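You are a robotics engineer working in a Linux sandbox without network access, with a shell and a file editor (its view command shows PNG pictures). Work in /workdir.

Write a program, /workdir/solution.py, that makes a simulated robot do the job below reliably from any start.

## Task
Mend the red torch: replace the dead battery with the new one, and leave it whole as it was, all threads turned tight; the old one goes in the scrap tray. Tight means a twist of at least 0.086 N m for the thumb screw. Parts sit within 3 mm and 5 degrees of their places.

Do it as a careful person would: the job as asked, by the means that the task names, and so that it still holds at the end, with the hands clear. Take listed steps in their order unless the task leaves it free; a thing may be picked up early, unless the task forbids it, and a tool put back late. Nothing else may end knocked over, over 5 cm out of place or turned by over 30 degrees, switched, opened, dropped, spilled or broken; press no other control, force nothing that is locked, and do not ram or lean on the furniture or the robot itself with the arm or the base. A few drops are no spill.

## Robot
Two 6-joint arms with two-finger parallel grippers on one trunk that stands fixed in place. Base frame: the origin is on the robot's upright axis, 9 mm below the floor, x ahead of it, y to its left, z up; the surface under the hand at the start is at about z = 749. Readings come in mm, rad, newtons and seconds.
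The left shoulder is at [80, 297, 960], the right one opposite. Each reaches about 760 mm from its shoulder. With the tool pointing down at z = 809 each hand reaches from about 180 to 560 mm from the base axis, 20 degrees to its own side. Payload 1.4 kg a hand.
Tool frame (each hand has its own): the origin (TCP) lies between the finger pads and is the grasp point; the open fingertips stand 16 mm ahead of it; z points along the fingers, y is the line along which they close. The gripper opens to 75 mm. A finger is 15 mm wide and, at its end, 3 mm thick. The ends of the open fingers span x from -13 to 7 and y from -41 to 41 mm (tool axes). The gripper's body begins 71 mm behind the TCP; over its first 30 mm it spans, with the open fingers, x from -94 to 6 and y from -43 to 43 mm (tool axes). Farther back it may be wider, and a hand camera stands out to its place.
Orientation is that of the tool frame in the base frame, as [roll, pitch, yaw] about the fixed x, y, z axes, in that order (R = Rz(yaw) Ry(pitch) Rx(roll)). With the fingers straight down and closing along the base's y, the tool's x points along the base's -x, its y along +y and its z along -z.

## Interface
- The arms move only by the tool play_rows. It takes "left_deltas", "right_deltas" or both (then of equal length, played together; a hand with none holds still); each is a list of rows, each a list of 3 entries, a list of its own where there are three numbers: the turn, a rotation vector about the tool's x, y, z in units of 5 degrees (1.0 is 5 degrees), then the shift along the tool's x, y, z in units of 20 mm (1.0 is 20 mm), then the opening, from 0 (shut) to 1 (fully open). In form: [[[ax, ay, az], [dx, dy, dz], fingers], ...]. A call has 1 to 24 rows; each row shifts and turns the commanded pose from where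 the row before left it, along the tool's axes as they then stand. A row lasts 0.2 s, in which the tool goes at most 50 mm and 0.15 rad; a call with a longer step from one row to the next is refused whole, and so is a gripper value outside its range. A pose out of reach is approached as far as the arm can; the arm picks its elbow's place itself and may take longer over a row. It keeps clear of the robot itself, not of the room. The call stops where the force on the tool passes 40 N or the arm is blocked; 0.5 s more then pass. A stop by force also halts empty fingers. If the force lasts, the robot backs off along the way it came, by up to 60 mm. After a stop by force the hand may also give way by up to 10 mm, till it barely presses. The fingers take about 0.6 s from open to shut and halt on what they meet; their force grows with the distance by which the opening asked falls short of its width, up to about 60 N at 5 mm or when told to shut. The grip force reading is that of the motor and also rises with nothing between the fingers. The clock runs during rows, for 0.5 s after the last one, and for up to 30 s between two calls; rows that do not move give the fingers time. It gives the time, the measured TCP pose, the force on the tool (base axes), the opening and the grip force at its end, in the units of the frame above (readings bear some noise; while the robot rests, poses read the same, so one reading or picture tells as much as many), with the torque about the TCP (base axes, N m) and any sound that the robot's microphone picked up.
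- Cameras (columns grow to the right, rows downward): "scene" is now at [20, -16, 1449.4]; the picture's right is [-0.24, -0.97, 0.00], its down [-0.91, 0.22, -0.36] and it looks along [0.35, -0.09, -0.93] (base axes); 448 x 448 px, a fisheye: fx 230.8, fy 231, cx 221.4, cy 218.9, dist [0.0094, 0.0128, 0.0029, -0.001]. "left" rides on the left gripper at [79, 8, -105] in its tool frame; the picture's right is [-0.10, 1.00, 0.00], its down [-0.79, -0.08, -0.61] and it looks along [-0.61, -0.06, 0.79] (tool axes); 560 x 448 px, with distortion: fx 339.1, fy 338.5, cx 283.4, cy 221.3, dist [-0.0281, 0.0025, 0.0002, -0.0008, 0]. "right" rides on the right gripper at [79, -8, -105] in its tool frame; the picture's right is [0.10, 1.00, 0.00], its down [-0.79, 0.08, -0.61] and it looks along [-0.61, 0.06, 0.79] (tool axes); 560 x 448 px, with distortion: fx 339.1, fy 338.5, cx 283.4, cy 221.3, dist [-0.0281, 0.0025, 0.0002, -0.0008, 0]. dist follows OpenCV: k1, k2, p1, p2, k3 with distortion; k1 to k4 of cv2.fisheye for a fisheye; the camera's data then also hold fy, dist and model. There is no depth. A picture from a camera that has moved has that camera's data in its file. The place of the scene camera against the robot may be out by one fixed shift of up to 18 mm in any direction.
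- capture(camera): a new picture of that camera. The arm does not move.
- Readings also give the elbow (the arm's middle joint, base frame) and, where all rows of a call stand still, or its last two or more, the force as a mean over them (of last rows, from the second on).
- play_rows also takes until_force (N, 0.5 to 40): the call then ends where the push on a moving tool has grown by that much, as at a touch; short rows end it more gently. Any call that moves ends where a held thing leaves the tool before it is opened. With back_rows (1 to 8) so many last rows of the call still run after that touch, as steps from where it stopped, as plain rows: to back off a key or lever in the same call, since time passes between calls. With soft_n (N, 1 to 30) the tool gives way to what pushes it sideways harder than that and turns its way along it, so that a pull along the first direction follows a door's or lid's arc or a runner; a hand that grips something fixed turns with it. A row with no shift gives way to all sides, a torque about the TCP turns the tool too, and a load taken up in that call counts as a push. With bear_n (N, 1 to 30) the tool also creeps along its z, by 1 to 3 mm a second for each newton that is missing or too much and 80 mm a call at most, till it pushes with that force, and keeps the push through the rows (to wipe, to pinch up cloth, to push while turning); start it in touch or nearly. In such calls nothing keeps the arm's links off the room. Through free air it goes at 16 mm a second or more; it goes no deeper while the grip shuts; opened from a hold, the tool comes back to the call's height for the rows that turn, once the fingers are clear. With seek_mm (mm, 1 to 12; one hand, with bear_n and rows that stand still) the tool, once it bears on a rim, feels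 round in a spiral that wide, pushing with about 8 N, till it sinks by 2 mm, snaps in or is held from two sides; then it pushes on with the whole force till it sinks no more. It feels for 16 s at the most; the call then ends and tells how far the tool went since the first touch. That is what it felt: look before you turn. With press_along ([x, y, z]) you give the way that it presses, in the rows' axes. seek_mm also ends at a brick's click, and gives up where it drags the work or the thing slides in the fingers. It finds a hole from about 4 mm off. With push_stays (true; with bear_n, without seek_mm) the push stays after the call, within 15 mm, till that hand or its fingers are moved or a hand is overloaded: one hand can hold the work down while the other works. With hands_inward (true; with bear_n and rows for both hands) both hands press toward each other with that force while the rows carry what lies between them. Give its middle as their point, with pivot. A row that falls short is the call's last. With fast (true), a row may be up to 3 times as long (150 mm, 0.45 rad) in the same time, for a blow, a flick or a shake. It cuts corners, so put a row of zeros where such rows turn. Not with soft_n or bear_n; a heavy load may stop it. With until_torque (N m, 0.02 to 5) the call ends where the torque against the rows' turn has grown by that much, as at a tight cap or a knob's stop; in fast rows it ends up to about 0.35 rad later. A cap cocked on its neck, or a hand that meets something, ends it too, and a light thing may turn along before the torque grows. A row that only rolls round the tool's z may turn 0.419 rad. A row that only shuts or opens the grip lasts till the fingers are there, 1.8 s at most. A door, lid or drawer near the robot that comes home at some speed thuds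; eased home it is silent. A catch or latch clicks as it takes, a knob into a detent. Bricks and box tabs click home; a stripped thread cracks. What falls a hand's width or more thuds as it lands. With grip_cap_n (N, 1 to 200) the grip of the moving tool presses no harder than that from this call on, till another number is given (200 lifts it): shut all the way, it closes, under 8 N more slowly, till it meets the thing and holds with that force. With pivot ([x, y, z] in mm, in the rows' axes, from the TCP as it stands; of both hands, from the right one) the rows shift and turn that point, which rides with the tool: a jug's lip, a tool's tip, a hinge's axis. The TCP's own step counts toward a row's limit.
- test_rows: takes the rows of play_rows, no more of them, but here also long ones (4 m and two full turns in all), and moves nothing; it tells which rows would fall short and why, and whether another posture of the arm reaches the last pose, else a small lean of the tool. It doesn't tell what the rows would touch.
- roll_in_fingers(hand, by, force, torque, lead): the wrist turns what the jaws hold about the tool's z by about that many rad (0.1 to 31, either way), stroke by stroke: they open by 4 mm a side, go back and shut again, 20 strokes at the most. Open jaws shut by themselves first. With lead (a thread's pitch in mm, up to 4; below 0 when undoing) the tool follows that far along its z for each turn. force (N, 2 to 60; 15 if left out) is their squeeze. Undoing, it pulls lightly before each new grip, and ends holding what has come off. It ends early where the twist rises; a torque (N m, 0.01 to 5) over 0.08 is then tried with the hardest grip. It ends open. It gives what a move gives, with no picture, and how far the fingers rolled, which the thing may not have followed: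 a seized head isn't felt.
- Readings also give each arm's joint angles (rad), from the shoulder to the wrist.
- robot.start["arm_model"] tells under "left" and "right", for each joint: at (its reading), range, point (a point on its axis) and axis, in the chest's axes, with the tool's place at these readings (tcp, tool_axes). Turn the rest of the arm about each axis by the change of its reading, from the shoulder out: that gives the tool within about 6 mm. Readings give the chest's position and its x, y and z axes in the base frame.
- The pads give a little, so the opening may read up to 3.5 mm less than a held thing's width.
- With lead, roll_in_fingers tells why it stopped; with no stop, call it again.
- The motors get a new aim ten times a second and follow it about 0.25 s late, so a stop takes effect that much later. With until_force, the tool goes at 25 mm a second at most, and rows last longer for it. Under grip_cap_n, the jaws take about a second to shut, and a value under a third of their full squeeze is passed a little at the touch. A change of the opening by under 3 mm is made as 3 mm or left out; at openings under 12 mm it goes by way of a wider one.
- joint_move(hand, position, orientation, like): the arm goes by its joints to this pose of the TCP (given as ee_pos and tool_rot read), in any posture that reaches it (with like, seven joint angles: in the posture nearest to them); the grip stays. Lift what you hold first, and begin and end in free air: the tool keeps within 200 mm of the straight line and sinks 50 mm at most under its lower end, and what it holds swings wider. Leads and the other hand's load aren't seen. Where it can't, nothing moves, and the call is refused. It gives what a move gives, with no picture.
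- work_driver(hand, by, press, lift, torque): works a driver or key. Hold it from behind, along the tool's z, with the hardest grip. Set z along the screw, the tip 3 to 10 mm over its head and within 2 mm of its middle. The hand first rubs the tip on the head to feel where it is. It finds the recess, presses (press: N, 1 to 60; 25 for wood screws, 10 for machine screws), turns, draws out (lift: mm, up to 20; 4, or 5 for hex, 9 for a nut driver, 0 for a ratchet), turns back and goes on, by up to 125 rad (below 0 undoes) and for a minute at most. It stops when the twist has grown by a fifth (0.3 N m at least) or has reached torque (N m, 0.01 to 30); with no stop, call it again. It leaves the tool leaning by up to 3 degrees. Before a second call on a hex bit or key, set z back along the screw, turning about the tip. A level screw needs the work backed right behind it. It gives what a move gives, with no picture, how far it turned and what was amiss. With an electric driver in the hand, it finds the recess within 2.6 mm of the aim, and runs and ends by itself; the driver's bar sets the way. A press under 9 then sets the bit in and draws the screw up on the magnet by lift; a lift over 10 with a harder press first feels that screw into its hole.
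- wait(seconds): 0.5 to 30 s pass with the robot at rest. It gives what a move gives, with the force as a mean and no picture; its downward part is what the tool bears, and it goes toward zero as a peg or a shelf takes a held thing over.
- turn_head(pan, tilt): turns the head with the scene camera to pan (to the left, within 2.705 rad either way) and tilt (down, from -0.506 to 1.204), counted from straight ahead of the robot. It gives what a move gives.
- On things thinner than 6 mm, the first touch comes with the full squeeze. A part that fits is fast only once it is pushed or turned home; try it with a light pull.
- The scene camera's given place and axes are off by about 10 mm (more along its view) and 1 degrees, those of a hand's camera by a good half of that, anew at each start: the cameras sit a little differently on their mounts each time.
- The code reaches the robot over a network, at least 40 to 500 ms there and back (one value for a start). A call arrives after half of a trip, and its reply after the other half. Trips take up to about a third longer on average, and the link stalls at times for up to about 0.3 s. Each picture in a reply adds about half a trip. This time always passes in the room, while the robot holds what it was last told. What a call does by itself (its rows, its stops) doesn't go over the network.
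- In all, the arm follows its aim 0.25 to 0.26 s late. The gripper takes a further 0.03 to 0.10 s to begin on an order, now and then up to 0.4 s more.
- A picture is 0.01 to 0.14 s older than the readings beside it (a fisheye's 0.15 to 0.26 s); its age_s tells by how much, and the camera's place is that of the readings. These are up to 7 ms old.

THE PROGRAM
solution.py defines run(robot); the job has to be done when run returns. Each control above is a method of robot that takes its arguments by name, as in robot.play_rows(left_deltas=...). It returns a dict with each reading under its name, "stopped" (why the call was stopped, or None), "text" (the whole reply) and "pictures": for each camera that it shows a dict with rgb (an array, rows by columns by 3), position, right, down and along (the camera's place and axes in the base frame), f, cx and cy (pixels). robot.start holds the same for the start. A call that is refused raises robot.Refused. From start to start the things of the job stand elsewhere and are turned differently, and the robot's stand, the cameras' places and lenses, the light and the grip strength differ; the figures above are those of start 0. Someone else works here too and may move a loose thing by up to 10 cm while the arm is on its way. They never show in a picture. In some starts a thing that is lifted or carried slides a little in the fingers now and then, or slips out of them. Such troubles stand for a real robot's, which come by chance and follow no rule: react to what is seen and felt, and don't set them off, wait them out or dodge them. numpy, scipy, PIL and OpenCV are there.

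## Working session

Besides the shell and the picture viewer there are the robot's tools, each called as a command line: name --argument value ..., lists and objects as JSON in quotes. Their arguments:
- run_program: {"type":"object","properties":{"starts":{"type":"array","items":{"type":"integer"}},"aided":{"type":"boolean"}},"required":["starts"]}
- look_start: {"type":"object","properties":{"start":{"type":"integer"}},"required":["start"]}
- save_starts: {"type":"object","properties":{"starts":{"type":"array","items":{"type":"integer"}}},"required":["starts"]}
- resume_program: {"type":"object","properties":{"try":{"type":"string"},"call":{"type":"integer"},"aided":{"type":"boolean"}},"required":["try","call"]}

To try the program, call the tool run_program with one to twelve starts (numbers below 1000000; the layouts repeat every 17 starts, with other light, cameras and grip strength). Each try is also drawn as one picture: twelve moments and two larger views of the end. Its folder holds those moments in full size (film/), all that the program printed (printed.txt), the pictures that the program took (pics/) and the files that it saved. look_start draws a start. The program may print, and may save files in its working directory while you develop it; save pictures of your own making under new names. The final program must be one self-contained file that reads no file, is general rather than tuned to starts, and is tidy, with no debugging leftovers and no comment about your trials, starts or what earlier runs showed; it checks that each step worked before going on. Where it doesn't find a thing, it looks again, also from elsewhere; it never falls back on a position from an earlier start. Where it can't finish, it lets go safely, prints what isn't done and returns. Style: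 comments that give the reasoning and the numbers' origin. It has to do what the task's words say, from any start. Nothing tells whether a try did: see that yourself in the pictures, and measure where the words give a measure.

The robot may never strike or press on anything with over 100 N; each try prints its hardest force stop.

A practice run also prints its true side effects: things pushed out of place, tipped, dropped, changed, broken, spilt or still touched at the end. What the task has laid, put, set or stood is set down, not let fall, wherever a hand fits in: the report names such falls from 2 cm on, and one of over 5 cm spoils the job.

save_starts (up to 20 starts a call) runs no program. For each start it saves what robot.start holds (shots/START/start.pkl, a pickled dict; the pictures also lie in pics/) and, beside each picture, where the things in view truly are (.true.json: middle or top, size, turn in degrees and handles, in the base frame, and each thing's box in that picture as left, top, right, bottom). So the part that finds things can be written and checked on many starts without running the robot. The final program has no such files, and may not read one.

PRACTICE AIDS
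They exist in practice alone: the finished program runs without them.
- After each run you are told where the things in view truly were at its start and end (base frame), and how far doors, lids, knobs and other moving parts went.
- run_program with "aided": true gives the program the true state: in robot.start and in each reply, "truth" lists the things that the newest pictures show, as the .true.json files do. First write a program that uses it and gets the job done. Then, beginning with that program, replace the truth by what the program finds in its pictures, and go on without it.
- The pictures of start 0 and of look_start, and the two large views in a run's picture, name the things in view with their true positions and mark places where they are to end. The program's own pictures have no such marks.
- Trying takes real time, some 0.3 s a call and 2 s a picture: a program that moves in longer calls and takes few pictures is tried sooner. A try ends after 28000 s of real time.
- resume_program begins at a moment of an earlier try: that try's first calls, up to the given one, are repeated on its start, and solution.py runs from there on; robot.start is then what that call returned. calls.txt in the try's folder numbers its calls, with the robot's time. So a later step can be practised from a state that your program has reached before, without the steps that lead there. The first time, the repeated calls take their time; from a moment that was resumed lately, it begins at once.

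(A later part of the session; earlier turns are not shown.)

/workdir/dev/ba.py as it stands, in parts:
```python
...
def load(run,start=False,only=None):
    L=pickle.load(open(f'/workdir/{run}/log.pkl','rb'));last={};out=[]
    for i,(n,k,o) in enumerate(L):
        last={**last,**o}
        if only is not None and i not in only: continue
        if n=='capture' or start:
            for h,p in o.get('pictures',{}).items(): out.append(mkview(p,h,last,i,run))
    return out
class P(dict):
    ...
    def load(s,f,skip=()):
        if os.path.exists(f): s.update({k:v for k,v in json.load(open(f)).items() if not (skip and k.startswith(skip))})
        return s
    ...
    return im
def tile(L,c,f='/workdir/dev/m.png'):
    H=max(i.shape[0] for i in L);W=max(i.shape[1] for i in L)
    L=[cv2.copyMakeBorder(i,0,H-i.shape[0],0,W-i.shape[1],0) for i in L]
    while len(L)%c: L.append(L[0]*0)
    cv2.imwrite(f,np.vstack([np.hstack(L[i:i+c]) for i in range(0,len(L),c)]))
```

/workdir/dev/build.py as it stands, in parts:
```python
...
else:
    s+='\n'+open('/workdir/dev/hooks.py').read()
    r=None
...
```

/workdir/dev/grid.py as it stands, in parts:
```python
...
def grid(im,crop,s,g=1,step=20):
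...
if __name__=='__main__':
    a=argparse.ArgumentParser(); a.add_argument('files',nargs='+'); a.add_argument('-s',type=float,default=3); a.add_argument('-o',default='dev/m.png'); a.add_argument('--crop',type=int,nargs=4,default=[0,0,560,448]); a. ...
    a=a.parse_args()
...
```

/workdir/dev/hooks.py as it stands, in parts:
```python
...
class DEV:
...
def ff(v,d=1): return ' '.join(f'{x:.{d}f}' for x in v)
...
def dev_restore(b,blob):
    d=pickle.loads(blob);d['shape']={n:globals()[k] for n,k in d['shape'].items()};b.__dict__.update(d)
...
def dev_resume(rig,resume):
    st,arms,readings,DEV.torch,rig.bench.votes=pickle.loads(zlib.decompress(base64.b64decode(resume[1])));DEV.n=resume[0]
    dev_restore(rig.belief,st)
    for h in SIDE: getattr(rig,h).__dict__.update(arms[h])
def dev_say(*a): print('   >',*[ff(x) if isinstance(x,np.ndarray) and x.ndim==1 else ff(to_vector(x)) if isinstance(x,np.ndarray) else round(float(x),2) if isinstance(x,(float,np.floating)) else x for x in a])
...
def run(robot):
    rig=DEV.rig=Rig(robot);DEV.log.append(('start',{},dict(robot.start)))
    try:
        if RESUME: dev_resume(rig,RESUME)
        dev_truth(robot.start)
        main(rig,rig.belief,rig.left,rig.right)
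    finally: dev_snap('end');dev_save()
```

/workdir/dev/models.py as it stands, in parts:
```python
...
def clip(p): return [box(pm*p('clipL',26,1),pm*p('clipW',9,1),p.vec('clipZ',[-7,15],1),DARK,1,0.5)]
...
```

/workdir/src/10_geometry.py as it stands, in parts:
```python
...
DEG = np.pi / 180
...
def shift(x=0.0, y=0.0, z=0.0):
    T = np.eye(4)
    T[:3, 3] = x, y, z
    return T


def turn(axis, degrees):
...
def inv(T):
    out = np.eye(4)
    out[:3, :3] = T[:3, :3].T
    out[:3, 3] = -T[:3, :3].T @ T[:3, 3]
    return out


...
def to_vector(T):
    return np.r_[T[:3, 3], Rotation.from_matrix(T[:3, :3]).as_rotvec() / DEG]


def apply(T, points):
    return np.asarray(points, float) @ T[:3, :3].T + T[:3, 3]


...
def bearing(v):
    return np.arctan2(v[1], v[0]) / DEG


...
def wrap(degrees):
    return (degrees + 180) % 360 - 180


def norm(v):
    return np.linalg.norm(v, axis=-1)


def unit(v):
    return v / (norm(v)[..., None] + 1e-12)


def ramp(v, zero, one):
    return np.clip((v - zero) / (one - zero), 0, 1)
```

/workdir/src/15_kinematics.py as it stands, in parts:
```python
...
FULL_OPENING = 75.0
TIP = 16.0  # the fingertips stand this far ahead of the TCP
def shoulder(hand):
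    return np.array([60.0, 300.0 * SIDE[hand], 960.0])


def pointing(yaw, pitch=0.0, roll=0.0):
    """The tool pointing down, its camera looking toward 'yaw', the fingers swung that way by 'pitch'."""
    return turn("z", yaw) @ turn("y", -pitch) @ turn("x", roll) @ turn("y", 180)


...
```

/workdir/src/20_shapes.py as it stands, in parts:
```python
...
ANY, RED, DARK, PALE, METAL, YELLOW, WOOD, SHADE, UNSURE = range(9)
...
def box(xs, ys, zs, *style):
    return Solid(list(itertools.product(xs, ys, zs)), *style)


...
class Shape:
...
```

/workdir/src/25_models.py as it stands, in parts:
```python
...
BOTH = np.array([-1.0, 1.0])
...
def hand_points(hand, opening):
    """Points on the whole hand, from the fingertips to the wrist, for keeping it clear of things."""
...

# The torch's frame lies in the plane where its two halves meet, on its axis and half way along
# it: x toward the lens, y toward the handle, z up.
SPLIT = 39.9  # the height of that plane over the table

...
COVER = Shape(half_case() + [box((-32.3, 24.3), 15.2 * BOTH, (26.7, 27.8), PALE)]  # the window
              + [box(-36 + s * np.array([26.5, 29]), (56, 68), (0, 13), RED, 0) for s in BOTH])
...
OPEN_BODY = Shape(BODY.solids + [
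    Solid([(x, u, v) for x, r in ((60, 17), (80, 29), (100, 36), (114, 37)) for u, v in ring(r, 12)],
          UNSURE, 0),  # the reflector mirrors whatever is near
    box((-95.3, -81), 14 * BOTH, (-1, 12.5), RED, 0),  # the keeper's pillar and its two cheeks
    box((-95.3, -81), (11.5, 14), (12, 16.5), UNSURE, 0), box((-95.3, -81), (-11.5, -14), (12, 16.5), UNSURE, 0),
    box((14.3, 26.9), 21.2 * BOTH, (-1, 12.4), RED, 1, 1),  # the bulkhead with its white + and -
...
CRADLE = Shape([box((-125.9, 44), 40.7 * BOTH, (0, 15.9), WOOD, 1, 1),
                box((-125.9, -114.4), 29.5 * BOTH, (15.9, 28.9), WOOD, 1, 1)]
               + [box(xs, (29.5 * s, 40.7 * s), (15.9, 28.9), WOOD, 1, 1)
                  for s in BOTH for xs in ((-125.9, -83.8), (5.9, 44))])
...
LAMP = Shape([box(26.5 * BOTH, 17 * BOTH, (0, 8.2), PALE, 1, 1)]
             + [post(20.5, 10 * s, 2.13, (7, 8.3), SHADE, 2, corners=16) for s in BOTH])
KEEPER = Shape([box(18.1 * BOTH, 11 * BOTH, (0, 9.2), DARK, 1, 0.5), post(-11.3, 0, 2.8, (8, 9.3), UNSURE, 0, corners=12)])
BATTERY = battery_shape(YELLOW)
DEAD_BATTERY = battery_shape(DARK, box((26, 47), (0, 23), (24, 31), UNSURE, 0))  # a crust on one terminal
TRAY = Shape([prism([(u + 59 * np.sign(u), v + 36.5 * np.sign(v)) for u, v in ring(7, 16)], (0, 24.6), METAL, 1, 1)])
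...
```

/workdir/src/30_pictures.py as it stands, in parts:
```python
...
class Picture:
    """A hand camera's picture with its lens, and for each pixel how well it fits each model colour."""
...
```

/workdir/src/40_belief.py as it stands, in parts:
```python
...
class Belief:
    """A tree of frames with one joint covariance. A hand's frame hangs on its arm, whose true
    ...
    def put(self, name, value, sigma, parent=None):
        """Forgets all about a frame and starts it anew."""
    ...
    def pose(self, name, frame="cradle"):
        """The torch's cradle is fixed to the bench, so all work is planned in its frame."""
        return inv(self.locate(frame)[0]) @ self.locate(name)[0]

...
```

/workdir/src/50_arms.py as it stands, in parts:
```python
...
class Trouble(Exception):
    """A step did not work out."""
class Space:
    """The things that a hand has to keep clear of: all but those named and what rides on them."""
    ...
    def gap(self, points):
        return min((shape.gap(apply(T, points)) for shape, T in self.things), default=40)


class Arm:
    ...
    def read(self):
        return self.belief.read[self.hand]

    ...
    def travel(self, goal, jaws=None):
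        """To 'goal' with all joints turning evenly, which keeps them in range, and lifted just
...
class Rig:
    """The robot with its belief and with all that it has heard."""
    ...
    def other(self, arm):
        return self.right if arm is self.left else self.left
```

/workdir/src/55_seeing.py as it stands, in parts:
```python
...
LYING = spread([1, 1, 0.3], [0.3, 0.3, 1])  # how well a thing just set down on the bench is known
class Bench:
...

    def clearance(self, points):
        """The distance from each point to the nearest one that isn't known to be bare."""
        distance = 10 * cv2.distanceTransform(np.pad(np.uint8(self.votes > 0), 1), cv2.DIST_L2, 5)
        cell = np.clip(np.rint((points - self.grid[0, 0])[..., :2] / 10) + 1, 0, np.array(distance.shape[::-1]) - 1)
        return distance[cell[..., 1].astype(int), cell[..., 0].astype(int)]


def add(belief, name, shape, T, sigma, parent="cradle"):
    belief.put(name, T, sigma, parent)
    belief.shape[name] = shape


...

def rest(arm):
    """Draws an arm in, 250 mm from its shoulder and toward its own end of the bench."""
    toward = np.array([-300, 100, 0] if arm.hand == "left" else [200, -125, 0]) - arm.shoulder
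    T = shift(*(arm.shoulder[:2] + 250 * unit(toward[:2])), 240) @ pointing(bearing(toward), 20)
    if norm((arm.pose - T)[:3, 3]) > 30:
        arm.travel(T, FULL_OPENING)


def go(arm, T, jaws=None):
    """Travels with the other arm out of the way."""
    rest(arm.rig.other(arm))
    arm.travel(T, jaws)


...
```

run_program --starts '[0,10]' --aided true

```text
start 0: the program ran to its end; ended at 50 s after 22 calls; force stops 0; side effects: none; picture: runs/024_start0/film.png
truly, at the start (base frame, mm): new battery middle [600.0, -52.0, 764.0], turned -117.0 degrees; case cover middle [442.0, 164.0, 809.0], turned -51.0 degrees; grip clip middle [456.0, 222.0, 793.0], turned -51.0 degrees; thumb screw middle [366.0, 234.0, 808.0], turned -51.0 degrees; scrap tray top [459.0, -76.0, 753.0], turned -51.0 degrees; torch body middle [442.0, 164.0, 786.0], turned -51.0 degrees; scrap tray middle [459.0, -76.0, 762.0], turned -51.0 degrees; leaflet middle [694.0, 335.0, 882.0], turned -57.0 degrees; brown mailer right lid wing middle [196.0, 575.0, 751.0], turned to 0.0 degrees (shut 90.0, open 0.0)
truly, at the end (base frame, mm): new battery middle [600.0, -52.0, 764.0], turned -117.0 degrees; case cover middle [442.0, 164.0, 809.0], turned -51.0 degrees; grip clip middle [456.0, 222.0, 793.0], turned -51.0 degrees; thumb screw middle [366.0, 234.0, 808.0], turned -51.0 degrees; thumb screw middle [456.0, 124.0, 808.0], turned -51.0 degrees; scrap tray top [459.0, -76.0, 753.0], turned -51.0 degrees; torch body middle [442.0, 164.0, 786.0], turned -51.0 degrees; scrap tray middle [459.0, -76.0, 762.0], turned -51.0 degrees; leaflet middle [694.0, 335.0, 882.0], turned -57.0 degrees
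truly, parts that move: brown mailer right lid wing turns from 90 (shut) to 0 (open) degrees: 0 at the start, 0 to 0 on the way, 0 at the end; brown mailer lid turns from 90 (shut) to 0 (open) degrees: -0 at the start, -0 to -0 on the way, -0 at the end; brown mailer back wall turns from 90 (shut) to 0 (open) degrees: -0 at the start, -0 to -0 on the way, -0 at the end; brown mailer front wall turns from 90 (shut) to 0 (open) degrees: 0 at the start, 0 to 0 on the way, 0 at the end; brown mailer left lid wing turns from 90 (shut) to 0 (open) degrees: 0 at the start, 0 to 0 on the way, 0 at the end; brown mailer left back ear turns from 90 (shut) to 0 (open) degrees: 0 at the start, 0 to 0 on the way, 0 at the end; brown mailer right inner wall turns from 90 (shut) to 0 (open) degrees: -0 at the start, -0 to -0 on the way, -0 at the end; brown mailer right back ear turns from 90 (shut) to 0 (open) degrees: 0 at the start, 0 to 0 on the way, 0 at the end
8/18; rear screw 0.88/13
6 t13 R13  tip[-24.1 -129.2 175.0] r[147.6 12.4 -9.0] push[-0.0 0.1 -0.7] Mz0.0 o75.0 g0 
   fit 7r 0.78 z3.5 cradle 0.93/140 [4.9 2.4 0.9 0.4 -0.2 -0.3]; body 0.40/37; cover 0.81/132; clip 0.86/33; front screw 0.72/29; rear screw 0.51/20
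8 t16 R7  tip[-10.5 -35.5 111.3] r[103.4 24.7 -0.1] push[0.2 -0.8 1.1] Mz-0.01 o75.0 g0 
   fit 9r 0.85 z2.1 cradle 0.94/210 [-0.7 -1.1 0.5 0.1 0.1 -0.1]; body 0.80/35; cover 0.81/185; clip 0.88/37; front screw 0.72/36; rear screw 0.78/28
10 t21 R19  tip[164.7 -323.8 228.1] r[79.7 19.9 -0.0] push[0.1 0.5 -1.5] Mz-0.03 o75.0 g0 
11 t25 L16  tip[-120.6 -62.9 211.6] r[-18.9 0.4 0.3] push[-0.2 0.1 -1.0] Mz0.02 o75.0 g0 
   fit 12l 0.88 z1.7 cradle 0.87/161 [1.7 0.5 2.1 0.4 -0.2 -0.0]; body 0.91/33; cover 0.92/168; clip 0.96/50; front screw 0.68/11; rear screw 0.69/28
13 t29 L13  tip[-122.0 -109.0 190.8] r[62.5 -0.1 0.4] push[0.1 0.1 1.0] Mz0.01 o75.0 g0 
   fit 14l 0.86 z1.6 cradle 0.93/150 [0.2 -1.7 -0.7 -0.4 -0.0 0.0]; body 0.85/13; cover 0.76/86; clip 1.00/27; front screw 0.62/12; rear screw 0.77/21
15 t32 L10  tip[-27.0 -0.9 123.4] r[31.0 0.1 -0.1] push[-0.1 -0.2 -0.2] Mz0.02 o75.0 g0 
   fit 16l 0.85 z1.1 cradle 0.87/79 [-0.3 0.7 0.8 0.1 -0.0 0.2]; body 0.99/72; cover 0.75/208; clip 1.00/65; front screw 0.85/30; rear screw 0.82/21
== SNAP 16 surveyed (21 s)
17 t36 L14  tip[-304.0 61.3 227.7] r[81.3 19.8 0.2] push[0.3 0.6 -1.4] Mz0.01 o75.0 g0 
18 t40 R15  tip[184.1 -137.2 164.0] r[81.8 10.3 0.0] push[0.0 0.1 -1.0] Mz-0.04 o75.0 g0 
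   fit 19r 0.88 z1.4 cradle 0.92/85 [-1.0 -1.2 -1.0 -0.2 -0.1 0.1]; body 0.71/21; cover 0.90/77; clip 0.85/29; front screw 0.84/21; rear screw 0.00/0
   spot tray 0.89 [196 -123 -6 -180]; 0.87 [196 -123 -6 0]; 0.66 [307 -111 -15 90]
   fit 19r 0.82 z4.6 tray 0.82/177 [-0.2 -1.3 -3.8 0.5 0.6 0.2]
    true scrap tray 197.2 -123.3 13.0 yaw 0 tilt 0 0 25
   > 196.2 -125.5 -0.5 0.1 0.1 0.4
20 t45 R15  tip[162.6 -326.8 224.9] r[79.7 19.7 0.1] push[0.1 0.3 -0.6] Mz-0.02 o75.0 g0 
21 t49 L16  tip[82.5 24.0 155.8] r[26.5 15.2 -0.3] push[-0.4 -0.0 -0.3] Mz-0.04 o75.0 g0 
   fit 22l 1.00 z1.8 cradle 0.00/0 [-1.5 -1.8 0.8 -0.2 0.2 -0.1]; body 1.00/27; cover 1.00/138; clip 0.00/0; front screw 1.00/24; rear screw 0.00/0
   spot new battery 0.91 [268 1 -1 -67]; 0.88 [265 1 1 -67]; 0.80 [262 12 -0 113]
   fit 22l 0.91 z0.4 new battery 0.91/148 [-0.3 -0.6 -0.3 0.1 -0.0 0.0]
    true new battery 267.3 1.4 15.0 yaw -66 tilt 0 0 30
   > 267.6 0.6 -0.0 0.1 -0.1 -66.6
== SNAP 22 end (32 s)

start 10: the program ran to its end; ended at 47 s after 21 calls; force stops 0; side effects: none; picture: runs/024_start10/film.png
truly, at the start (base frame, mm): new battery middle [633.0, -301.0, 755.0], turned -145.0 degrees; case cover middle [451.0, -87.0, 800.0], turned -84.0 degrees; grip clip middle [495.0, -46.0, 784.0], turned -84.0 degrees; thumb screw middle [426.0, 13.0, 799.0], turned -84.0 degrees; scrap tray top [333.0, -297.0, 744.0], turned -84.0 degrees; scrap tray middle [333.0, -297.0, 753.0], turned -84.0 degrees; brown mailer right outer wall middle [311.0, 355.0, 742.0], turned to -0.0 degrees (shut 90.0, open 0.0); brown mailer middle [299.0, 469.0, 742.0], turned -84.0 degrees; brown mailer right wall top middle [314.0, 320.0, 742.0], turned to -0.0 degrees (shut 90.0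, open 0.0); brown mailer right front ear middle [228.0, 359.0, 742.0], turned to -0.0 degrees (shut 90.0, open 0.0); brown mailer right back ear middle [391.0, 376.0, 742.0], turned to 0.0 degrees (shut 90.0, open 0.0); brown mailer front wall middle [217.0, 460.0, 742.0], turned to 0.0 degrees (shut 90.0, open 0.0); brown mailer right inner wall middle [318.0, 286.0, 742.0], turned to -0.0 degrees (shut 90.0, open 0.0); brown mailer back wall middle [382.0, 478.0, 742.0], turned to -0.0 degrees (shut 90.0, open 0.0); brown mailer right lid wing middle [472.0, 392.0, 742.0], turned to 0.0 degrees (shut 90.0, open 0.0); brown mailer lid middle [462.0, 486.0, 742.0], turned to -0.0 degrees (shut 90.0, open 0.0)
truly, at the end (base frame, mm): new battery middle [633.0, -301.0, 755.0], turned -145.0 degrees; case cover middle [451.0, -87.0, 800.0], turned -84.0 degrees; grip clip middle [495.0, -46.0, 784.0], turned -84.0 degrees; thumb screw middle [426.0, 13.0, 799.0], turned -84.0 degrees; thumb screw middle [441.0, -128.0, 799.0], turned -84.0 degrees; scrap tray top [333.0, -297.0, 744.0], turned -84.0 degrees; torch body middle [451.0, -87.0, 777.0], turned -84.0 degrees; scrap tray middle [333.0, -297.0, 753.0], turned -84.0 degrees; brown mailer right inner wall middle [318.0, 286.0, 742.0], turned to -0.0 degrees (shut 90.0, open 0.0); brown mailer right wall top middle [314.0, 320.0, 742.0], turned to -0.0 degrees (shut 90.0, open 0.0); brown mailer right outer wall middle [311.0, 355.0, 742.0], turned to -0.0 degrees (shut 90.0, open 0.0); brown mailer right front ear middle [228.0, 359.0, 742.0], turned to -0.0 degrees (shut 90.0, open 0.0); brown mailer right back ear middle [391.0, 376.0, 742.0], turned to 0.0 degrees (shut 90.0, open 0.0); brown mailer middle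 [299.0, 469.0, 742.0], turned -84.0 degrees; brown mailer right lid wing middle [472.0, 392.0, 742.0], turned to 0.0 degrees (shut 90.0, open 0.0); brown mailer front wall middle [217.0, 460.0, 742.0], turned to 0.0 degrees (shut 90.0, open 0.0)
truly, parts that move: brown mailer right outer wall turns from 90 (shut) to 0 (open) degrees: -0 at the start, -0 to -0 on the way, -0 at the end; brown mailer right wall top turns from 90 (shut) to 0 (open) degrees: -0 at the start, -0 to -0 on the way, -0 at the end; brown mailer right front ear turns from 90 (shut) to 0 (open) degrees: -0 at the start, -0 to -0 on the way, -0 at the end; brown mailer right back ear turns from 90 (shut) to 0 (open) degrees: 0 at the start, 0 to 0 on the way, 0 at the end; brown mailer front wall turns from 90 (shut) to 0 (open) degrees: 0 at the start, 0 to 0 on the way, 0 at the end; brown mailer right inner wall turns from 90 (shut) to 0 (open) degrees: -0 at the start, -0 to -0 on the way, -0 at the end; brown mailer back wall turns from 90 (shut) to 0 (open) degrees: -0 at the start, -0 to -0 on the way, -0 at the end; brown mailer right lid wing turns from 90 (shut) to 0 (open) degrees: 0 at the start, 0 to 0 on the way, 0 at the end
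91/119 [-1.1 3.0 -1.1 -0.2 0.4 0.3]; body 0.52/41; cover 0.75/116; clip 0.86/32; front screw 0.67/3; rear screw 0.52/16
6 t14 R13  tip[-23.7 -83.9 187.0] r[162.9 3.8 -2.7] push[-0.2 0.2 -0.5] Mz-0.06 o75.1 g0 
   fit 7r 0.83 z2.4 cradle 0.83/126 [0.6 2.5 0.0 0.2 0.3 0.1]; body 0.96/53; cover 0.79/165; clip 0.93/58; front screw 0.63/21; rear screw 0.54/21
8 t18 R10  tip[-17.3 -4.1 122.3] r[116.0 0.4 0.1] push[0.2 -0.3 -0.2] Mz0.01 o75.1 g0 
   fit 9r 0.85 z1.8 cradle 0.89/163 [-1.1 0.7 1.2 -0.0 0.1 0.2]; body 0.80/92; cover 0.87/248; clip 0.94/67; front screw 0.69/45; rear screw 0.48/7
10 t23 R18  tip[197.0 -148.4 224.6] r[84.4 19.7 0.1] push[0.1 -0.1 0.6] Mz-0.01 o75.1 g0 
11 t26 L12  tip[-139.6 -87.3 205.4] r[-5.0 3.7 3.3] push[0.1 -0.1 -0.1] Mz0.07 o75.1 g0 
   fit 12l 0.91 z1.9 cradle 0.89/149 [-0.0 5.0 5.2 0.0 -0.4 0.3]; body 0.97/59; cover 0.90/105; clip 0.98/46; front screw 0.00/0; rear screw 0.85/27
13 t31 L12  tip[-123.3 -125.2 186.0] r[74.7 4.0 -2.9] push[-0.1 0.1 0.3] Mz-0.06 o75.1 g0 
   fit 14l 0.86 z1.7 cradle 0.91/150 [1.9 -0.7 0.7 -0.3 -0.3 0.1]; body 0.52/42; cover 0.97/87; clip 0.89/27; front screw 0.00/0; rear screw 0.89/20
15 t34 L9  tip[-37.7 -16.2 121.6] r[40.1 15.1 0.0] push[0.1 0.0 -0.8] Mz0.04 o75.1 g0 
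   fit 16l 0.87 z1.7 cradle 0.96/140 [1.3 -1.8 0.8 -0.3 -0.0 0.1]; body 0.70/88; cover 0.86/120; clip 0.98/69; front screw 0.95/23; rear screw 0.80/52
== SNAP 16 surveyed (22 s)
17 t40 L18  tip[-354.9 -95.5 225.7] r[73.9 20.0 0.1] push[0.1 -0.1 -0.2] Mz0.0 o75.1 g0 
18 t42 R9  tip[194.0 -109.5 174.9] r[86.7 0.1 -0.1] push[-0.1 -0.0 -1.7] Mz-0.01 o75.1 g0 
   fit 19r 0.75 z0.7 cradle 0.87/81 [-0.5 -0.1 -0.2 -0.1 0.0 0.1]; body 0.75/55; cover 0.72/65; clip 0.81/32; front screw 0.45/24; rear screw 0.00/0
   spot tray 0.97 [197 -125 -1 0]; 0.96 [197 -125 -1 -180]; 0.46 [303 -90 0 -89]
   fit 19r 0.98 z0.8 tray 0.98/157 [-0.0 -0.0 -0.7 0.1 0.0 0.1]
    true scrap tray 196.5 -124.8 13.0 yaw 0 tilt 0 0 25
   > 197.5 -125.5 -0.1 -0.0 -0.1 0.2
20 t47 R8  tip[174.6 -3.0 169.2] r[90.4 4.9 -0.1] push[-0.1 0.3 -1.1] Mz0.03 o75.1 g0 
   fit 21r 0.84 z1.6 cradle 0.86/64 [-1.0 0.1 -0.3 0.0 -0.0 0.2]; body 0.90/79; cover 0.86/104; clip 0.92/50; front screw 0.53/34; rear screw 0.00/0
   spot new battery 1.00 [230 175 0 -61]; 0.99 [230 175 0 -60]; 0.94 [230 171 3 -63]
   fit 21r 1.00 z0.1 new battery 1.00/133 [-0.0 0.0 -0.0 0.0 0.0 0.1]
    true new battery 231.9 173.1 15.0 yaw -61 tilt 0 0 30
   > 230.5 175.0 -0.0 0.0 -0.0 -61.1
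== SNAP 21 end (30 s)
```

```bash
cd /workdir && python3 - <<'E'
p='src/55_seeing.py';s=open(p).read()
a=s.index('    def clearance');b=s.index('def add(')
s=s[:a]+'''    def clearance(self, points, taken):
        """The distance from each point to the nearest that is taken or isn't known to be bare."""
        bare = np.pad(np.uint8(self.votes > 0), 1)

        def cells(p):
            cell = np.clip(np.rint((p - self.grid[0, 0])[..., :2] / 10) + 1, 0, np.array(bare.shape[::-1]) - 1)
            return cell[..., 1].astype(int), cell[..., 0].astype(int)

        bare[cells(taken)] = 0
        return 10 * cv2.distanceTransform(bare, cv2.DIST_L2, 5)[cells(points)]


'''+s[b:]
a=s.index('def rest(');b=s.index('def go(')
s=s[:a]+'''def rest_pose(arm):
    """The arm drawn in, 250 mm from its shoulder and toward its own end of the bench."""
    toward = np.array([-300, 100, 0] if arm.hand == "left" else [200, -125, 0]) - arm.shoulder
    return shift(*(arm.shoulder[:2] + 250 * unit(toward[:2])), 240) @ pointing(bearing(toward), 20)


def rest(arm):
    if norm((arm.pose - rest_pose(arm))[:3, 3]) > 30:
        arm.travel(rest_pose(arm), None if arm.held else FULL_OPENING)


'''+s[b:]
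open(p,'w').write(s)
p='src/25_models.py';s=open(p).read()
s=s.replace('''

# The torch's frame lies''','''

CHEST = Shape([box((-100, 128), 370 * BOTH, (900, 1010), DARK)])  # in the base frame
HAND_ROOM = Shape([box((-110, 110), 70 * BOTH, (-280, 20), DARK)])  # in the tool frame

# The torch's frame lies''')
a=s.index('BLOCK =');b=s.index('SCREW =');s=s[:a]+s[b:]
open(p,'w').write(s)
p='dev/hooks.py';s=open(p).read()
s=s.replace("def ff(","import builtins\ndef print(*a):\n    if DEV.rig is None: builtins.print(*a)\n    else:\n        with open('trace.txt','a') as f: builtins.print(*a,file=f)\ndef ff(",1)
open(p,'w').write(s)
E
cat > src/60_planning.py <<'E'
# ---------------------------------------------------------------------------------------------
# Planning which hand takes a part how, and where it puts it
# ---------------------------------------------------------------------------------------------

class Part(NamedTuple):
    """A part's frame lies in the middle of its foot. The jaws close along its y."""
    shape: Shape
    seat: np.ndarray  # its place in the torch's frame
    width: float
    weight: float  # N
    squeeze: float  # N
    grip: tuple  # x and z of the fingertips, chosen so that they clear the torch at the seat
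    parking: tuple  # about where it waits on the bench
    offsets: tuple = (0,)  # how far short of 'grip' a stretched arm may take it


BATTERY_SEAT = shift(-34.2, 0, -17.1)
PARTS = {
    "cover": Part(COVER, shift(), 55.8, 2.5, 30, (0, 5), (-90, -150)),
    "lamp": Part(LAMP, shift(-0.2, 0, 12.7), 33.8, 0.2, 30, (8, 2.5), (-195, 25)),
    "keeper": Part(KEEPER, shift(-77.6, 0, 13.2), 21.6, 0.1, 40, (5, 2.5), (-195, -45)),
    "dead battery": Part(DEAD_BATTERY, BATTERY_SEAT, 43.6, 3.5, 50, (0, 19), (60, -130), (0, 12, 24, 33)),
    "new battery": Part(BATTERY, BATTERY_SEAT, 43.6, 3.5, 50, (0, 19), (-230, -120), (0, 12, 24, 33)),
}


class Move(NamedTuple):
    arm: Arm
    reach: np.ndarray  # the tool in the part's frame before the jaws shut
    grasp: np.ndarray  # and once they have turned the part square to them
    goal: np.ndarray


def grasp_pose(part, yaw, pitch, offset=0, skew=0, roll=0):
    x, z = part.grip
    z = max(z, 1.5 + 5.8 * np.sin(pitch * DEG))  # a leaning fingertip has one corner lower
    # A leaning pad trails behind its tip, so the tip goes that much further.
    ahead = min(part.shape.points[:, 2].max() - z, 20) / 2 * np.tan(pitch * DEG) - offset
    return (shift(x, 0, z) @ turn("z", yaw) @ shift(ahead) @ turn("x", roll) @ pointing(skew, pitch)
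            @ shift(0, 0, -TIP))


def free_places(rig, name):
    """Poses on the bare bench where a part has room all round, and what each costs."""
    belief = rig.belief
    x, y, yaw = (a.ravel() for a in np.meshgrid(np.arange(-380, 260, 20), np.arange(-270, 80, 20), np.arange(0, 360, 30)))
    poses = np.array([turn("z", a) for a in yaw])
    poses[:, 0, 3], poses[:, 1, 3] = x, y
    skin = belief.skin(name, name)
    skin = skin[np.unique(np.floor(skin[:, :2] / 12), axis=0, return_index=True)[1]]
    taken = np.vstack([apply(inv(T), shape.skin) for shape, T in Space(belief, [name]).things])
    room = rig.bench.clearance(skin @ poses[:, :3, :3].transpose(0, 2, 1) + poses[:, None, :3, 3], taken).min(1)
    cost = norm(np.c_[x, y] - PARTS[name].parking) / 200 + np.abs(wrap(yaw)) / 360 + ramp(room, 45, 25)
    order = np.argsort(cost)
    order = order[room[order] > 25]
    kept = order[np.unique(np.c_[x // 60, y // 60, yaw][order], axis=0, return_index=True)[1]]
    return poses[kept], cost[kept]


def plan(rig, name, goals=None, care=1):
    """The cheapest chain of moves that takes a part to one of the goals, or with none given to a
    free place. Where one grasp can't serve both ends, the part is set down on the way and taken
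    anew. 'care' weighs how much an upright, central grasp matters at the goal."""
    belief, part = rig.belief, PARTS[name]
    here, seated = belief.pose(name), belief.parent[name] == "body"
    free, free_cost = free_places(rig, name)
    places = free if goals is None else np.concatenate([free, goals])

    # Columns are grasps. Rows are places, the first of them being the ways to reach for the part.
    styles = list(itertools.product((0, 180), range(0, 57, 4), part.offsets[:1 if seated else None]))
    askew = [(0, 0)] if seated else list(itertools.product(range(-30, 31, 10), (0, -10, 10)))
    reaches = np.array([[grasp_pose(part, *style, *way) for style in styles] for way in askew])
    grasps = reaches[askew.index((0, 0))]
    tools = np.concatenate([here @ reaches, places[:, None] @ grasps])
    row = np.arange(len(tools))
    at_start, given = row < len(askew), row >= len(askew) + len(free)
    at_goal = ~at_start if goals is None else given
    awkward = np.array([pitch / 50 + offset / 30 for _, pitch, offset in styles])
    extra = np.r_[np.abs(askew) @ [1 / 15, 1 / 6], free_cost, np.zeros(given.sum())]
    cost = 0.5 + extra[:, None] + np.select([given, at_start & seated], [care, 8], 1)[:, None] * awkward
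    room = np.hstack([arm.room(tools) for arm in rig.arms])
    cost = np.where(room > 0, np.tile(cost, 2) + ramp(room, 10, 0), np.inf)

    space = Space(belief, [name])
    robot = {arm: [(CHEST, belief.value["cradle"]), (HAND_ROOM, inv(rest_pose(rig.other(arm))))] for arm in rig.arms}

    @functools.lru_cache(maxsize=None)
    def clear(row, column):
        arm = rig.arms[column // len(styles)]
        points = hand_points(arm.hand, wide_open(part))
        X, above_tips = apply(tools[row, column % len(styles)], points), points[:, 2] < 0
        nested = given[row] or at_start[row] and seated
        return (X[above_tips, 2].min() > 6 and min(shape.gap(apply(T, X)) for shape, T in robot[arm]) > 20
                and space.gap(X[above_tips | (not nested)]) > 4
                and (not at_start[row] or part.shape.gap(apply(inv(here), X)) > 2))

    while True:
        to_go = np.where(at_goal, 0, np.inf)
        for _ in range(4):
            arriving = cost + np.where(at_start, np.inf, to_go)[:, None]
            leaving = cost + arriving.min(0)
            to_go = np.where(at_goal, 0, leaving.min(1))
        first = to_go[at_start].argmin()
        if np.isinf(to_go[first]):
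            raise Trouble(f"no hand can take the {name} from where it is to where it has to go")
        chain = []
        while not at_goal[first]:
            column = leaving[first].argmin()
            chain.append((first, column, arriving[:, column].argmin()))
            first = chain[-1][2]
        blocked = [(row, column) for a, column, b in chain for row in (a, b) if not clear(row, column)]
        if not blocked:
            break
        cost[tuple(zip(*blocked))] = np.inf
    dev_say("plan", name, *[(rig.arms[c // len(styles)].hand, styles[c % len(styles)], askew[a] if at_start[a] else '', round(room[a, c]), ff(to_vector(places[b - len(askew)])[[0, 1, 5]], 0)) for a, c, b in chain])  #DEV
    moves = []
    for a, column, b in chain:
        hand, style = divmod(column, len(styles))
        moves.append(Move(rig.arms[hand], reaches[a, style] if at_start[a] else grasps[style], grasps[style],
                          places[b - len(askew)]))
    return moves


def wide_open(part):
    return min(round(part.width + 32), FULL_OPENING)
E
cat > dev/lib.py <<'E'
"""development: the program's own code, and the pictures of a run with the belief at that time"""
import sys,glob,json,pickle,zlib,cv2,numpy as np
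for f in sorted(glob.glob('/workdir/src/*.py')): exec(compile(open(f).read(),f,'exec'))
exec(open('/workdir/dev/hooks.py').read());DEV.draw=False;DEV.out='/tmp'
def rundir(run):
    r,_,s=run.partition('_');return sorted(glob.glob(f'/workdir/runs/{r}_start{s or "*"}'))[0]
class V: pass
def views(run,ns=None):
    out=[];d0=rundir(run);L=[(k,o) for n,k,o in pickle.load(open(d0+'/log.pkl','rb')) if n=='capture']
    files={}
    if not os.path.exists(d0+'/keys.pkl'):
        for f in glob.glob(d0+'/pics/*.png'): files[cv2.imread(f)[200,200:208,::-1].tobytes()]=f
        try: pickle.dump(files,open(d0+'/keys.pkl','wb'))
        except Exception: pass
    else: files=pickle.load(open(d0+'/keys.pkl','rb'))
    for k,o in L:
        if ns is None or o['n'] in ns:
            v=V();v.h=k['camera'];d=dict(o['pictures'][v.h]);d['rgb']=cv2.imread(files[d['key']])[...,::-1]
            v.pic=Picture(d,v.h);v.raw=d['rgb'];v.i=o['n'];v.run=run;v.truth=o.get('truth')
            v.b=Belief();dev_restore(v.b,zlib.decompress(o['belief']));out.append(v)
    return out
def truth(s):
    T={}
    for c in ('scene','left','right'):
        for t in json.load(open(f'/workdir/shots/{s}/pics/000_{c}.true.json'))['things']:
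            if 'centre' in t: T[t['name']]=t
    return T
def torchframe(s):
    t=truth(s)['case cover'];return shift(*t['centre'][:2],t['foot_top_z'][0])@turn('z',t['yaw'])@shift(0,-14.5,-40)
BAT=[(267,1,-66),(221,39,-113),(196,71,39),(97,123,-6),(213,32,98),(248,114,179),(163,147,-16),(222,-7,-36),(-1,133,39),(248,20,131),(232,173,-61),(173,90,110),(218,79,148),(220,128,46),(254,42,-172),(223,-13,-17),(144,142,159)]
def fake(s):
    r=V();r.start=pickle.load(open(f'/workdir/shots/{s}/start.pkl','rb'));rig=Rig(r);b=rig.belief;T=torchframe(s);t=truth(s)['scrap tray']
    add(b,'cradle',CRADLE,T,LYING,None);add(b,'body',OPEN_BODY,shift(0,0,SPLIT),LYING)
    add(b,'tray',TRAY,inv(T)@shift(*t['centre'][:2],T[2,3])@turn('z',t['yaw']),LYING)
    add(b,'new battery',BATTERY,shift(*BAT[s][:2])@turn('z',BAT[s][2]),LYING)
    g=rig.bench.grid;rig.bench.votes=1.*((g[...,1]>-235)&(g[...,0]>-340)&~((abs(g[...,0]+209)<45)&(abs(g[...,1]-95)<20)))
    return rig
def loadsnap(run,n):
    d=rundir(run);r=V();blob=pickle.load(open(d+'/snaps.pkl','rb'))[n];r.start=pickle.loads(zlib.decompress(blob))[2];rig=Rig(r);dev_resume(rig,(n,base64.b64encode(blob)));return rig
E
cat > dev/pics.py <<'E'
"""pics.py run n1 n2 ... [-s scale] [-c cols] [--crop x0 y0 x1 y1 (upright picture)] [-f]"""
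from lib import *
import argparse
a=argparse.ArgumentParser();a.add_argument('run');a.add_argument('ns',nargs='*',type=int);a.add_argument('-c',type=int,default=2);a.add_argument('-s',type=float,default=1);a.add_argument('--crop',type=int,nargs=4);a.add_argument('-g',type=float,default=.8);a.add_argument('-f',action='store_true')
a=a.parse_args();d=rundir(a.run);L=[]
for v in views(a.run,a.ns or None):
    n=v.i;im=(255*(v.raw[::-1,::-1,::-1]/255.)**a.g).astype('u1');k=1
    if a.f and glob.glob(f'{d}/fit_{n:04d}.jpg'): im=cv2.imread(f'{d}/fit_{n:04d}.jpg');k=2
    if a.crop: im=im[k*a.crop[1]:k*a.crop[3],k*a.crop[0]:k*a.crop[2]]
    im=cv2.resize(im,None,fx=a.s/k,fy=a.s/k,interpolation=cv2.INTER_CUBIC if a.s>k else cv2.INTER_AREA);cv2.putText(im,f'{n}{v.h[0]}',(3,14),0,.5,(0,255,255),1);L.append(im)
a.c=min(a.c,len(L))
while len(L)%a.c: L.append(L[0]*0)
cv2.imwrite('/workdir/dev/m.png',np.vstack([np.hstack(L[i:i+a.c]) for i in range(0,len(L),a.c)]))
E
cat > dev/reach.py <<'E'
from lib import *
for s in map(int,sys.argv[1:]) if sys.argv[1:] else range(17):
    rig=fake(s);b=rig.belief;t=time.time();print(s)
    try:
        m=plan(rig,'new battery',[b.pose('body')@BATTERY_SEAT],8)
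        if len(m)>1: b.put('new battery',m[-2].goal,LYING,'cradle')
        for n in ('cover','lamp','keeper','dead battery'):
            add(b,n,PARTS[n].shape,PARTS[n].seat,LYING,'body')
            m=plan(rig,n,[b.pose('tray')@shift(0,0,4)@turn('z',a) for a in (0,180)] if n[0]=='d' else None);b.put(n,m[-1].goal,LYING,'cradle')
    except Trouble as e: print(e)
    print('%.1f'%(time.time()-t))
E
cd dev; python3 reach.py | sed "s/   > plan //;s/ battery//;s/[',]//g;s/left/L/g;s/right/R/g" | tr '\n' '|' | sed 's/|\([0-9]*\)|/\n\1 /g'
```

```text
0|new (R (180 32 0) (0 0) 11 -180 -110 0) (L (0 0 0)  31 -34 0 0)|no hand can take the cover from where it is to where it has to go|0.3
1 new (R (180 44 0) (0 0) 12 -220 -130 -30) (L (0 0 0)  22 -34 -0 0)|cover (L (0 0 0) (0 0) 33 -20 -150 0)|lamp (L (0 0 0) (0 0) 30 -220 10 0)|keeper (L (0 0 0) (0 0) 42 -180 -70 -30)|dead (L (0 24 0) (0 0) 59 197 -124 -0)|0.4
2 new (R (0 52 12) (10 0) 18 -240 -110 120) (L (0 0 0)  6 -34 -0 0)|cover (L (0 4 0) (0 0) 8 -40 -150 0)|lamp (L (0 8 0) (0 0) 16 -220 10 0)|keeper (L (0 0 0) (0 0) 29 -180 -50 0)|no hand can take the dead from where it is to where it has to go|0.4
3 new (L (0 24 0) (0 0) 18 -220 -110 -30) (L (0 0 0)  27 -34 -0 0)|cover (L (0 0 0) (0 0) 30 -20 -150 0)|lamp (L (0 0 0) (0 0) 27 -220 10 0)|keeper (L (0 0 0) (0 0) 40 -180 -50 -30)|dead (L (0 28 0) (0 0) 54 196 -124 0)|0.4
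4 new (R (0 40 0) (0 0) 9 -240 -110 120) (L (0 0 0)  14 -34 -0 0)|cover (L (0 4 0) (0 0) 14 -40 -150 0)|lamp (L (0 4 0) (0 0) 5 -220 10 0)|keeper (L (0 0 0) (0 0) 30 -180 -50 0)|dead (L (0 44 0) (0 0) 53 196 -126 -0)|0.4
5 new (L (180 36 0) (0 0) 14 -120 -130 120) (L (0 0 0)  5 -34 0 0)|cover (L (0 0 0) (0 0) 44 60 -170 0)|lamp (L (0 0 0) (0 0) 41 -220 10 0)|keeper (L (0 0 0) (0 0) 50 -180 -50 0)|dead (L (0 20 0) (0 0) 43 212 -23 64)|0.4
6 new (L (0 56 0) (10 0) 7 -240 -130 -60) (L (0 0 0)  39 -34 -0 0)|cover (R (180 0 0) (0 0) 12 -40 -150 0)|lamp (R (0 0 0) (0 0) 3 -220 -10 0)|keeper (L (0 0 0) (0 0) 31 -180 -70 30)|dead (R (0 0 0) (0 0) 10 195 -127 -0)|0.4
7 new (R (0 0 0) (0 10) 20 -34 -0 0)|cover (L (0 0 0) (0 0) 29 -100 -150 0)|lamp (L (0 0 0) (0 0) 25 -220 10 0)|keeper (L (0 0 0) (0 0) 39 -260 -70 -30)|dead (R (0 0 0) (0 0) 18 195 -127 0)|0.4
8 new (L (0 0 0) (0 0) 37 -34 -0 0)|cover (L (0 0 0) (0 0) 42 -60 -150 0)|lamp (L (0 0 0) (0 0) 39 -220 10 0)|keeper (L (0 0 0) (0 0) 48 -200 -50 -30)|dead (L (0 0 0) (0 0) 47 140 -130 60) (R (0 32 0)  50 235 52 41)|0.4
9 new (R (0 4 0) (0 -10) 11 -34 0 0)|cover (L (0 0 0) (0 0) 39 -100 -150 0)|lamp (L (0 0 0) (0 0) 36 -220 10 0)|keeper (L (0 0 0) (0 0) 47 -240 -50 -30)|dead (R (0 0 0) (0 0) 18 197 -124 -0)|0.4
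10 new (R (180 28 0) (0 0) 22 -220 -130 60) (R (180 0 0)  29 -34 0 0)|cover (R (180 0 0) (0 0) 34 -20 -150 0)|lamp (R (0 0 0) (0 0) 11 200 30 0)|keeper (L (0 0 0) (0 0) 6 -200 -10 0)|dead (R (180 0 0) (0 0) 31 197 -125 -0)|0.4
11 new (R (0 56 0) (-10 0) 15 -240 -110 120) (L (0 0 0)  20 -34 -0 0)|cover (L (0 0 0) (0 0) 29 -40 -150 0)|lamp (L (0 0 0) (0 0) 25 -220 10 0)|keeper (L (0 0 0) (0 0) 39 -180 -50 0)|dead (L (0 24 0) (0 0) 65 195 -127 0)|0.4
12 new (L (180 56 24) (30 0) 3 -220 -130 120) (L (0 0 0)  8 -34 -0 0)|cover (L (0 4 0) (0 0) 14 -20 -150 0)|lamp (L (0 4 0) (0 0) 5 -220 10 0)|keeper (L (0 0 0) (0 0) 30 -180 -50 -30)|dead (L (0 44 0) (0 0) 53 197 -124 -0)|0.4
13 new (L (0 56 12) (-20 0) 3 -240 -130 -60) (L (0 0 0)  37 -34 -0 0)|cover (L (0 0 0) (0 0) 11 -40 -150 0)|lamp (L (0 4 0) (0 0) 18 -220 10 0)|keeper (L (0 0 0) (0 0) 34 -180 -50 0)|dead (L (0 44 0) (0 0) 48 197 -124 0)|0.4
14 new (L (180 56 0) (-10 0) 7 -220 -130 120) (L (0 0 0)  10 -34 -0 0)|cover (L (0 0 0) (0 0) 26 -20 -150 0)|lamp (L (0 0 0) (0 0) 22 -220 10 0)|keeper (L (0 0 0) (0 0) 38 -180 -50 -30)|dead (L (0 32 0) (0 0) 54 196 -125 0)|0.4
15 new (R (0 32 0) (30 10) 8 -220 -110 30) (L (0 0 0)  51 -34 -0 0)|cover (L (0 8 0) (0 0) 17 -20 -150 0)|lamp (L (0 8 0) (0 0) 9 -220 10 0)|keeper (L (0 0 0) (0 0) 28 -280 -50 0)|no hand can take the dead from where it is to where it has to go|0.4
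16 new (L (180 36 0) (0 0) 10 -220 -50 -90) (L (0 0 0)  20 -34 -0 0)|cover (L (0 0 0) (0 0) 32 -40 -150 0)|lamp (L (0 4 0) (0 0) 36 -280 30 60)|keeper (L (0 12 0) (0 0) 58 -280 -50 90)|dead (L (0 28 0) (0 0) 51 196 -126 -0)|0.4|
```

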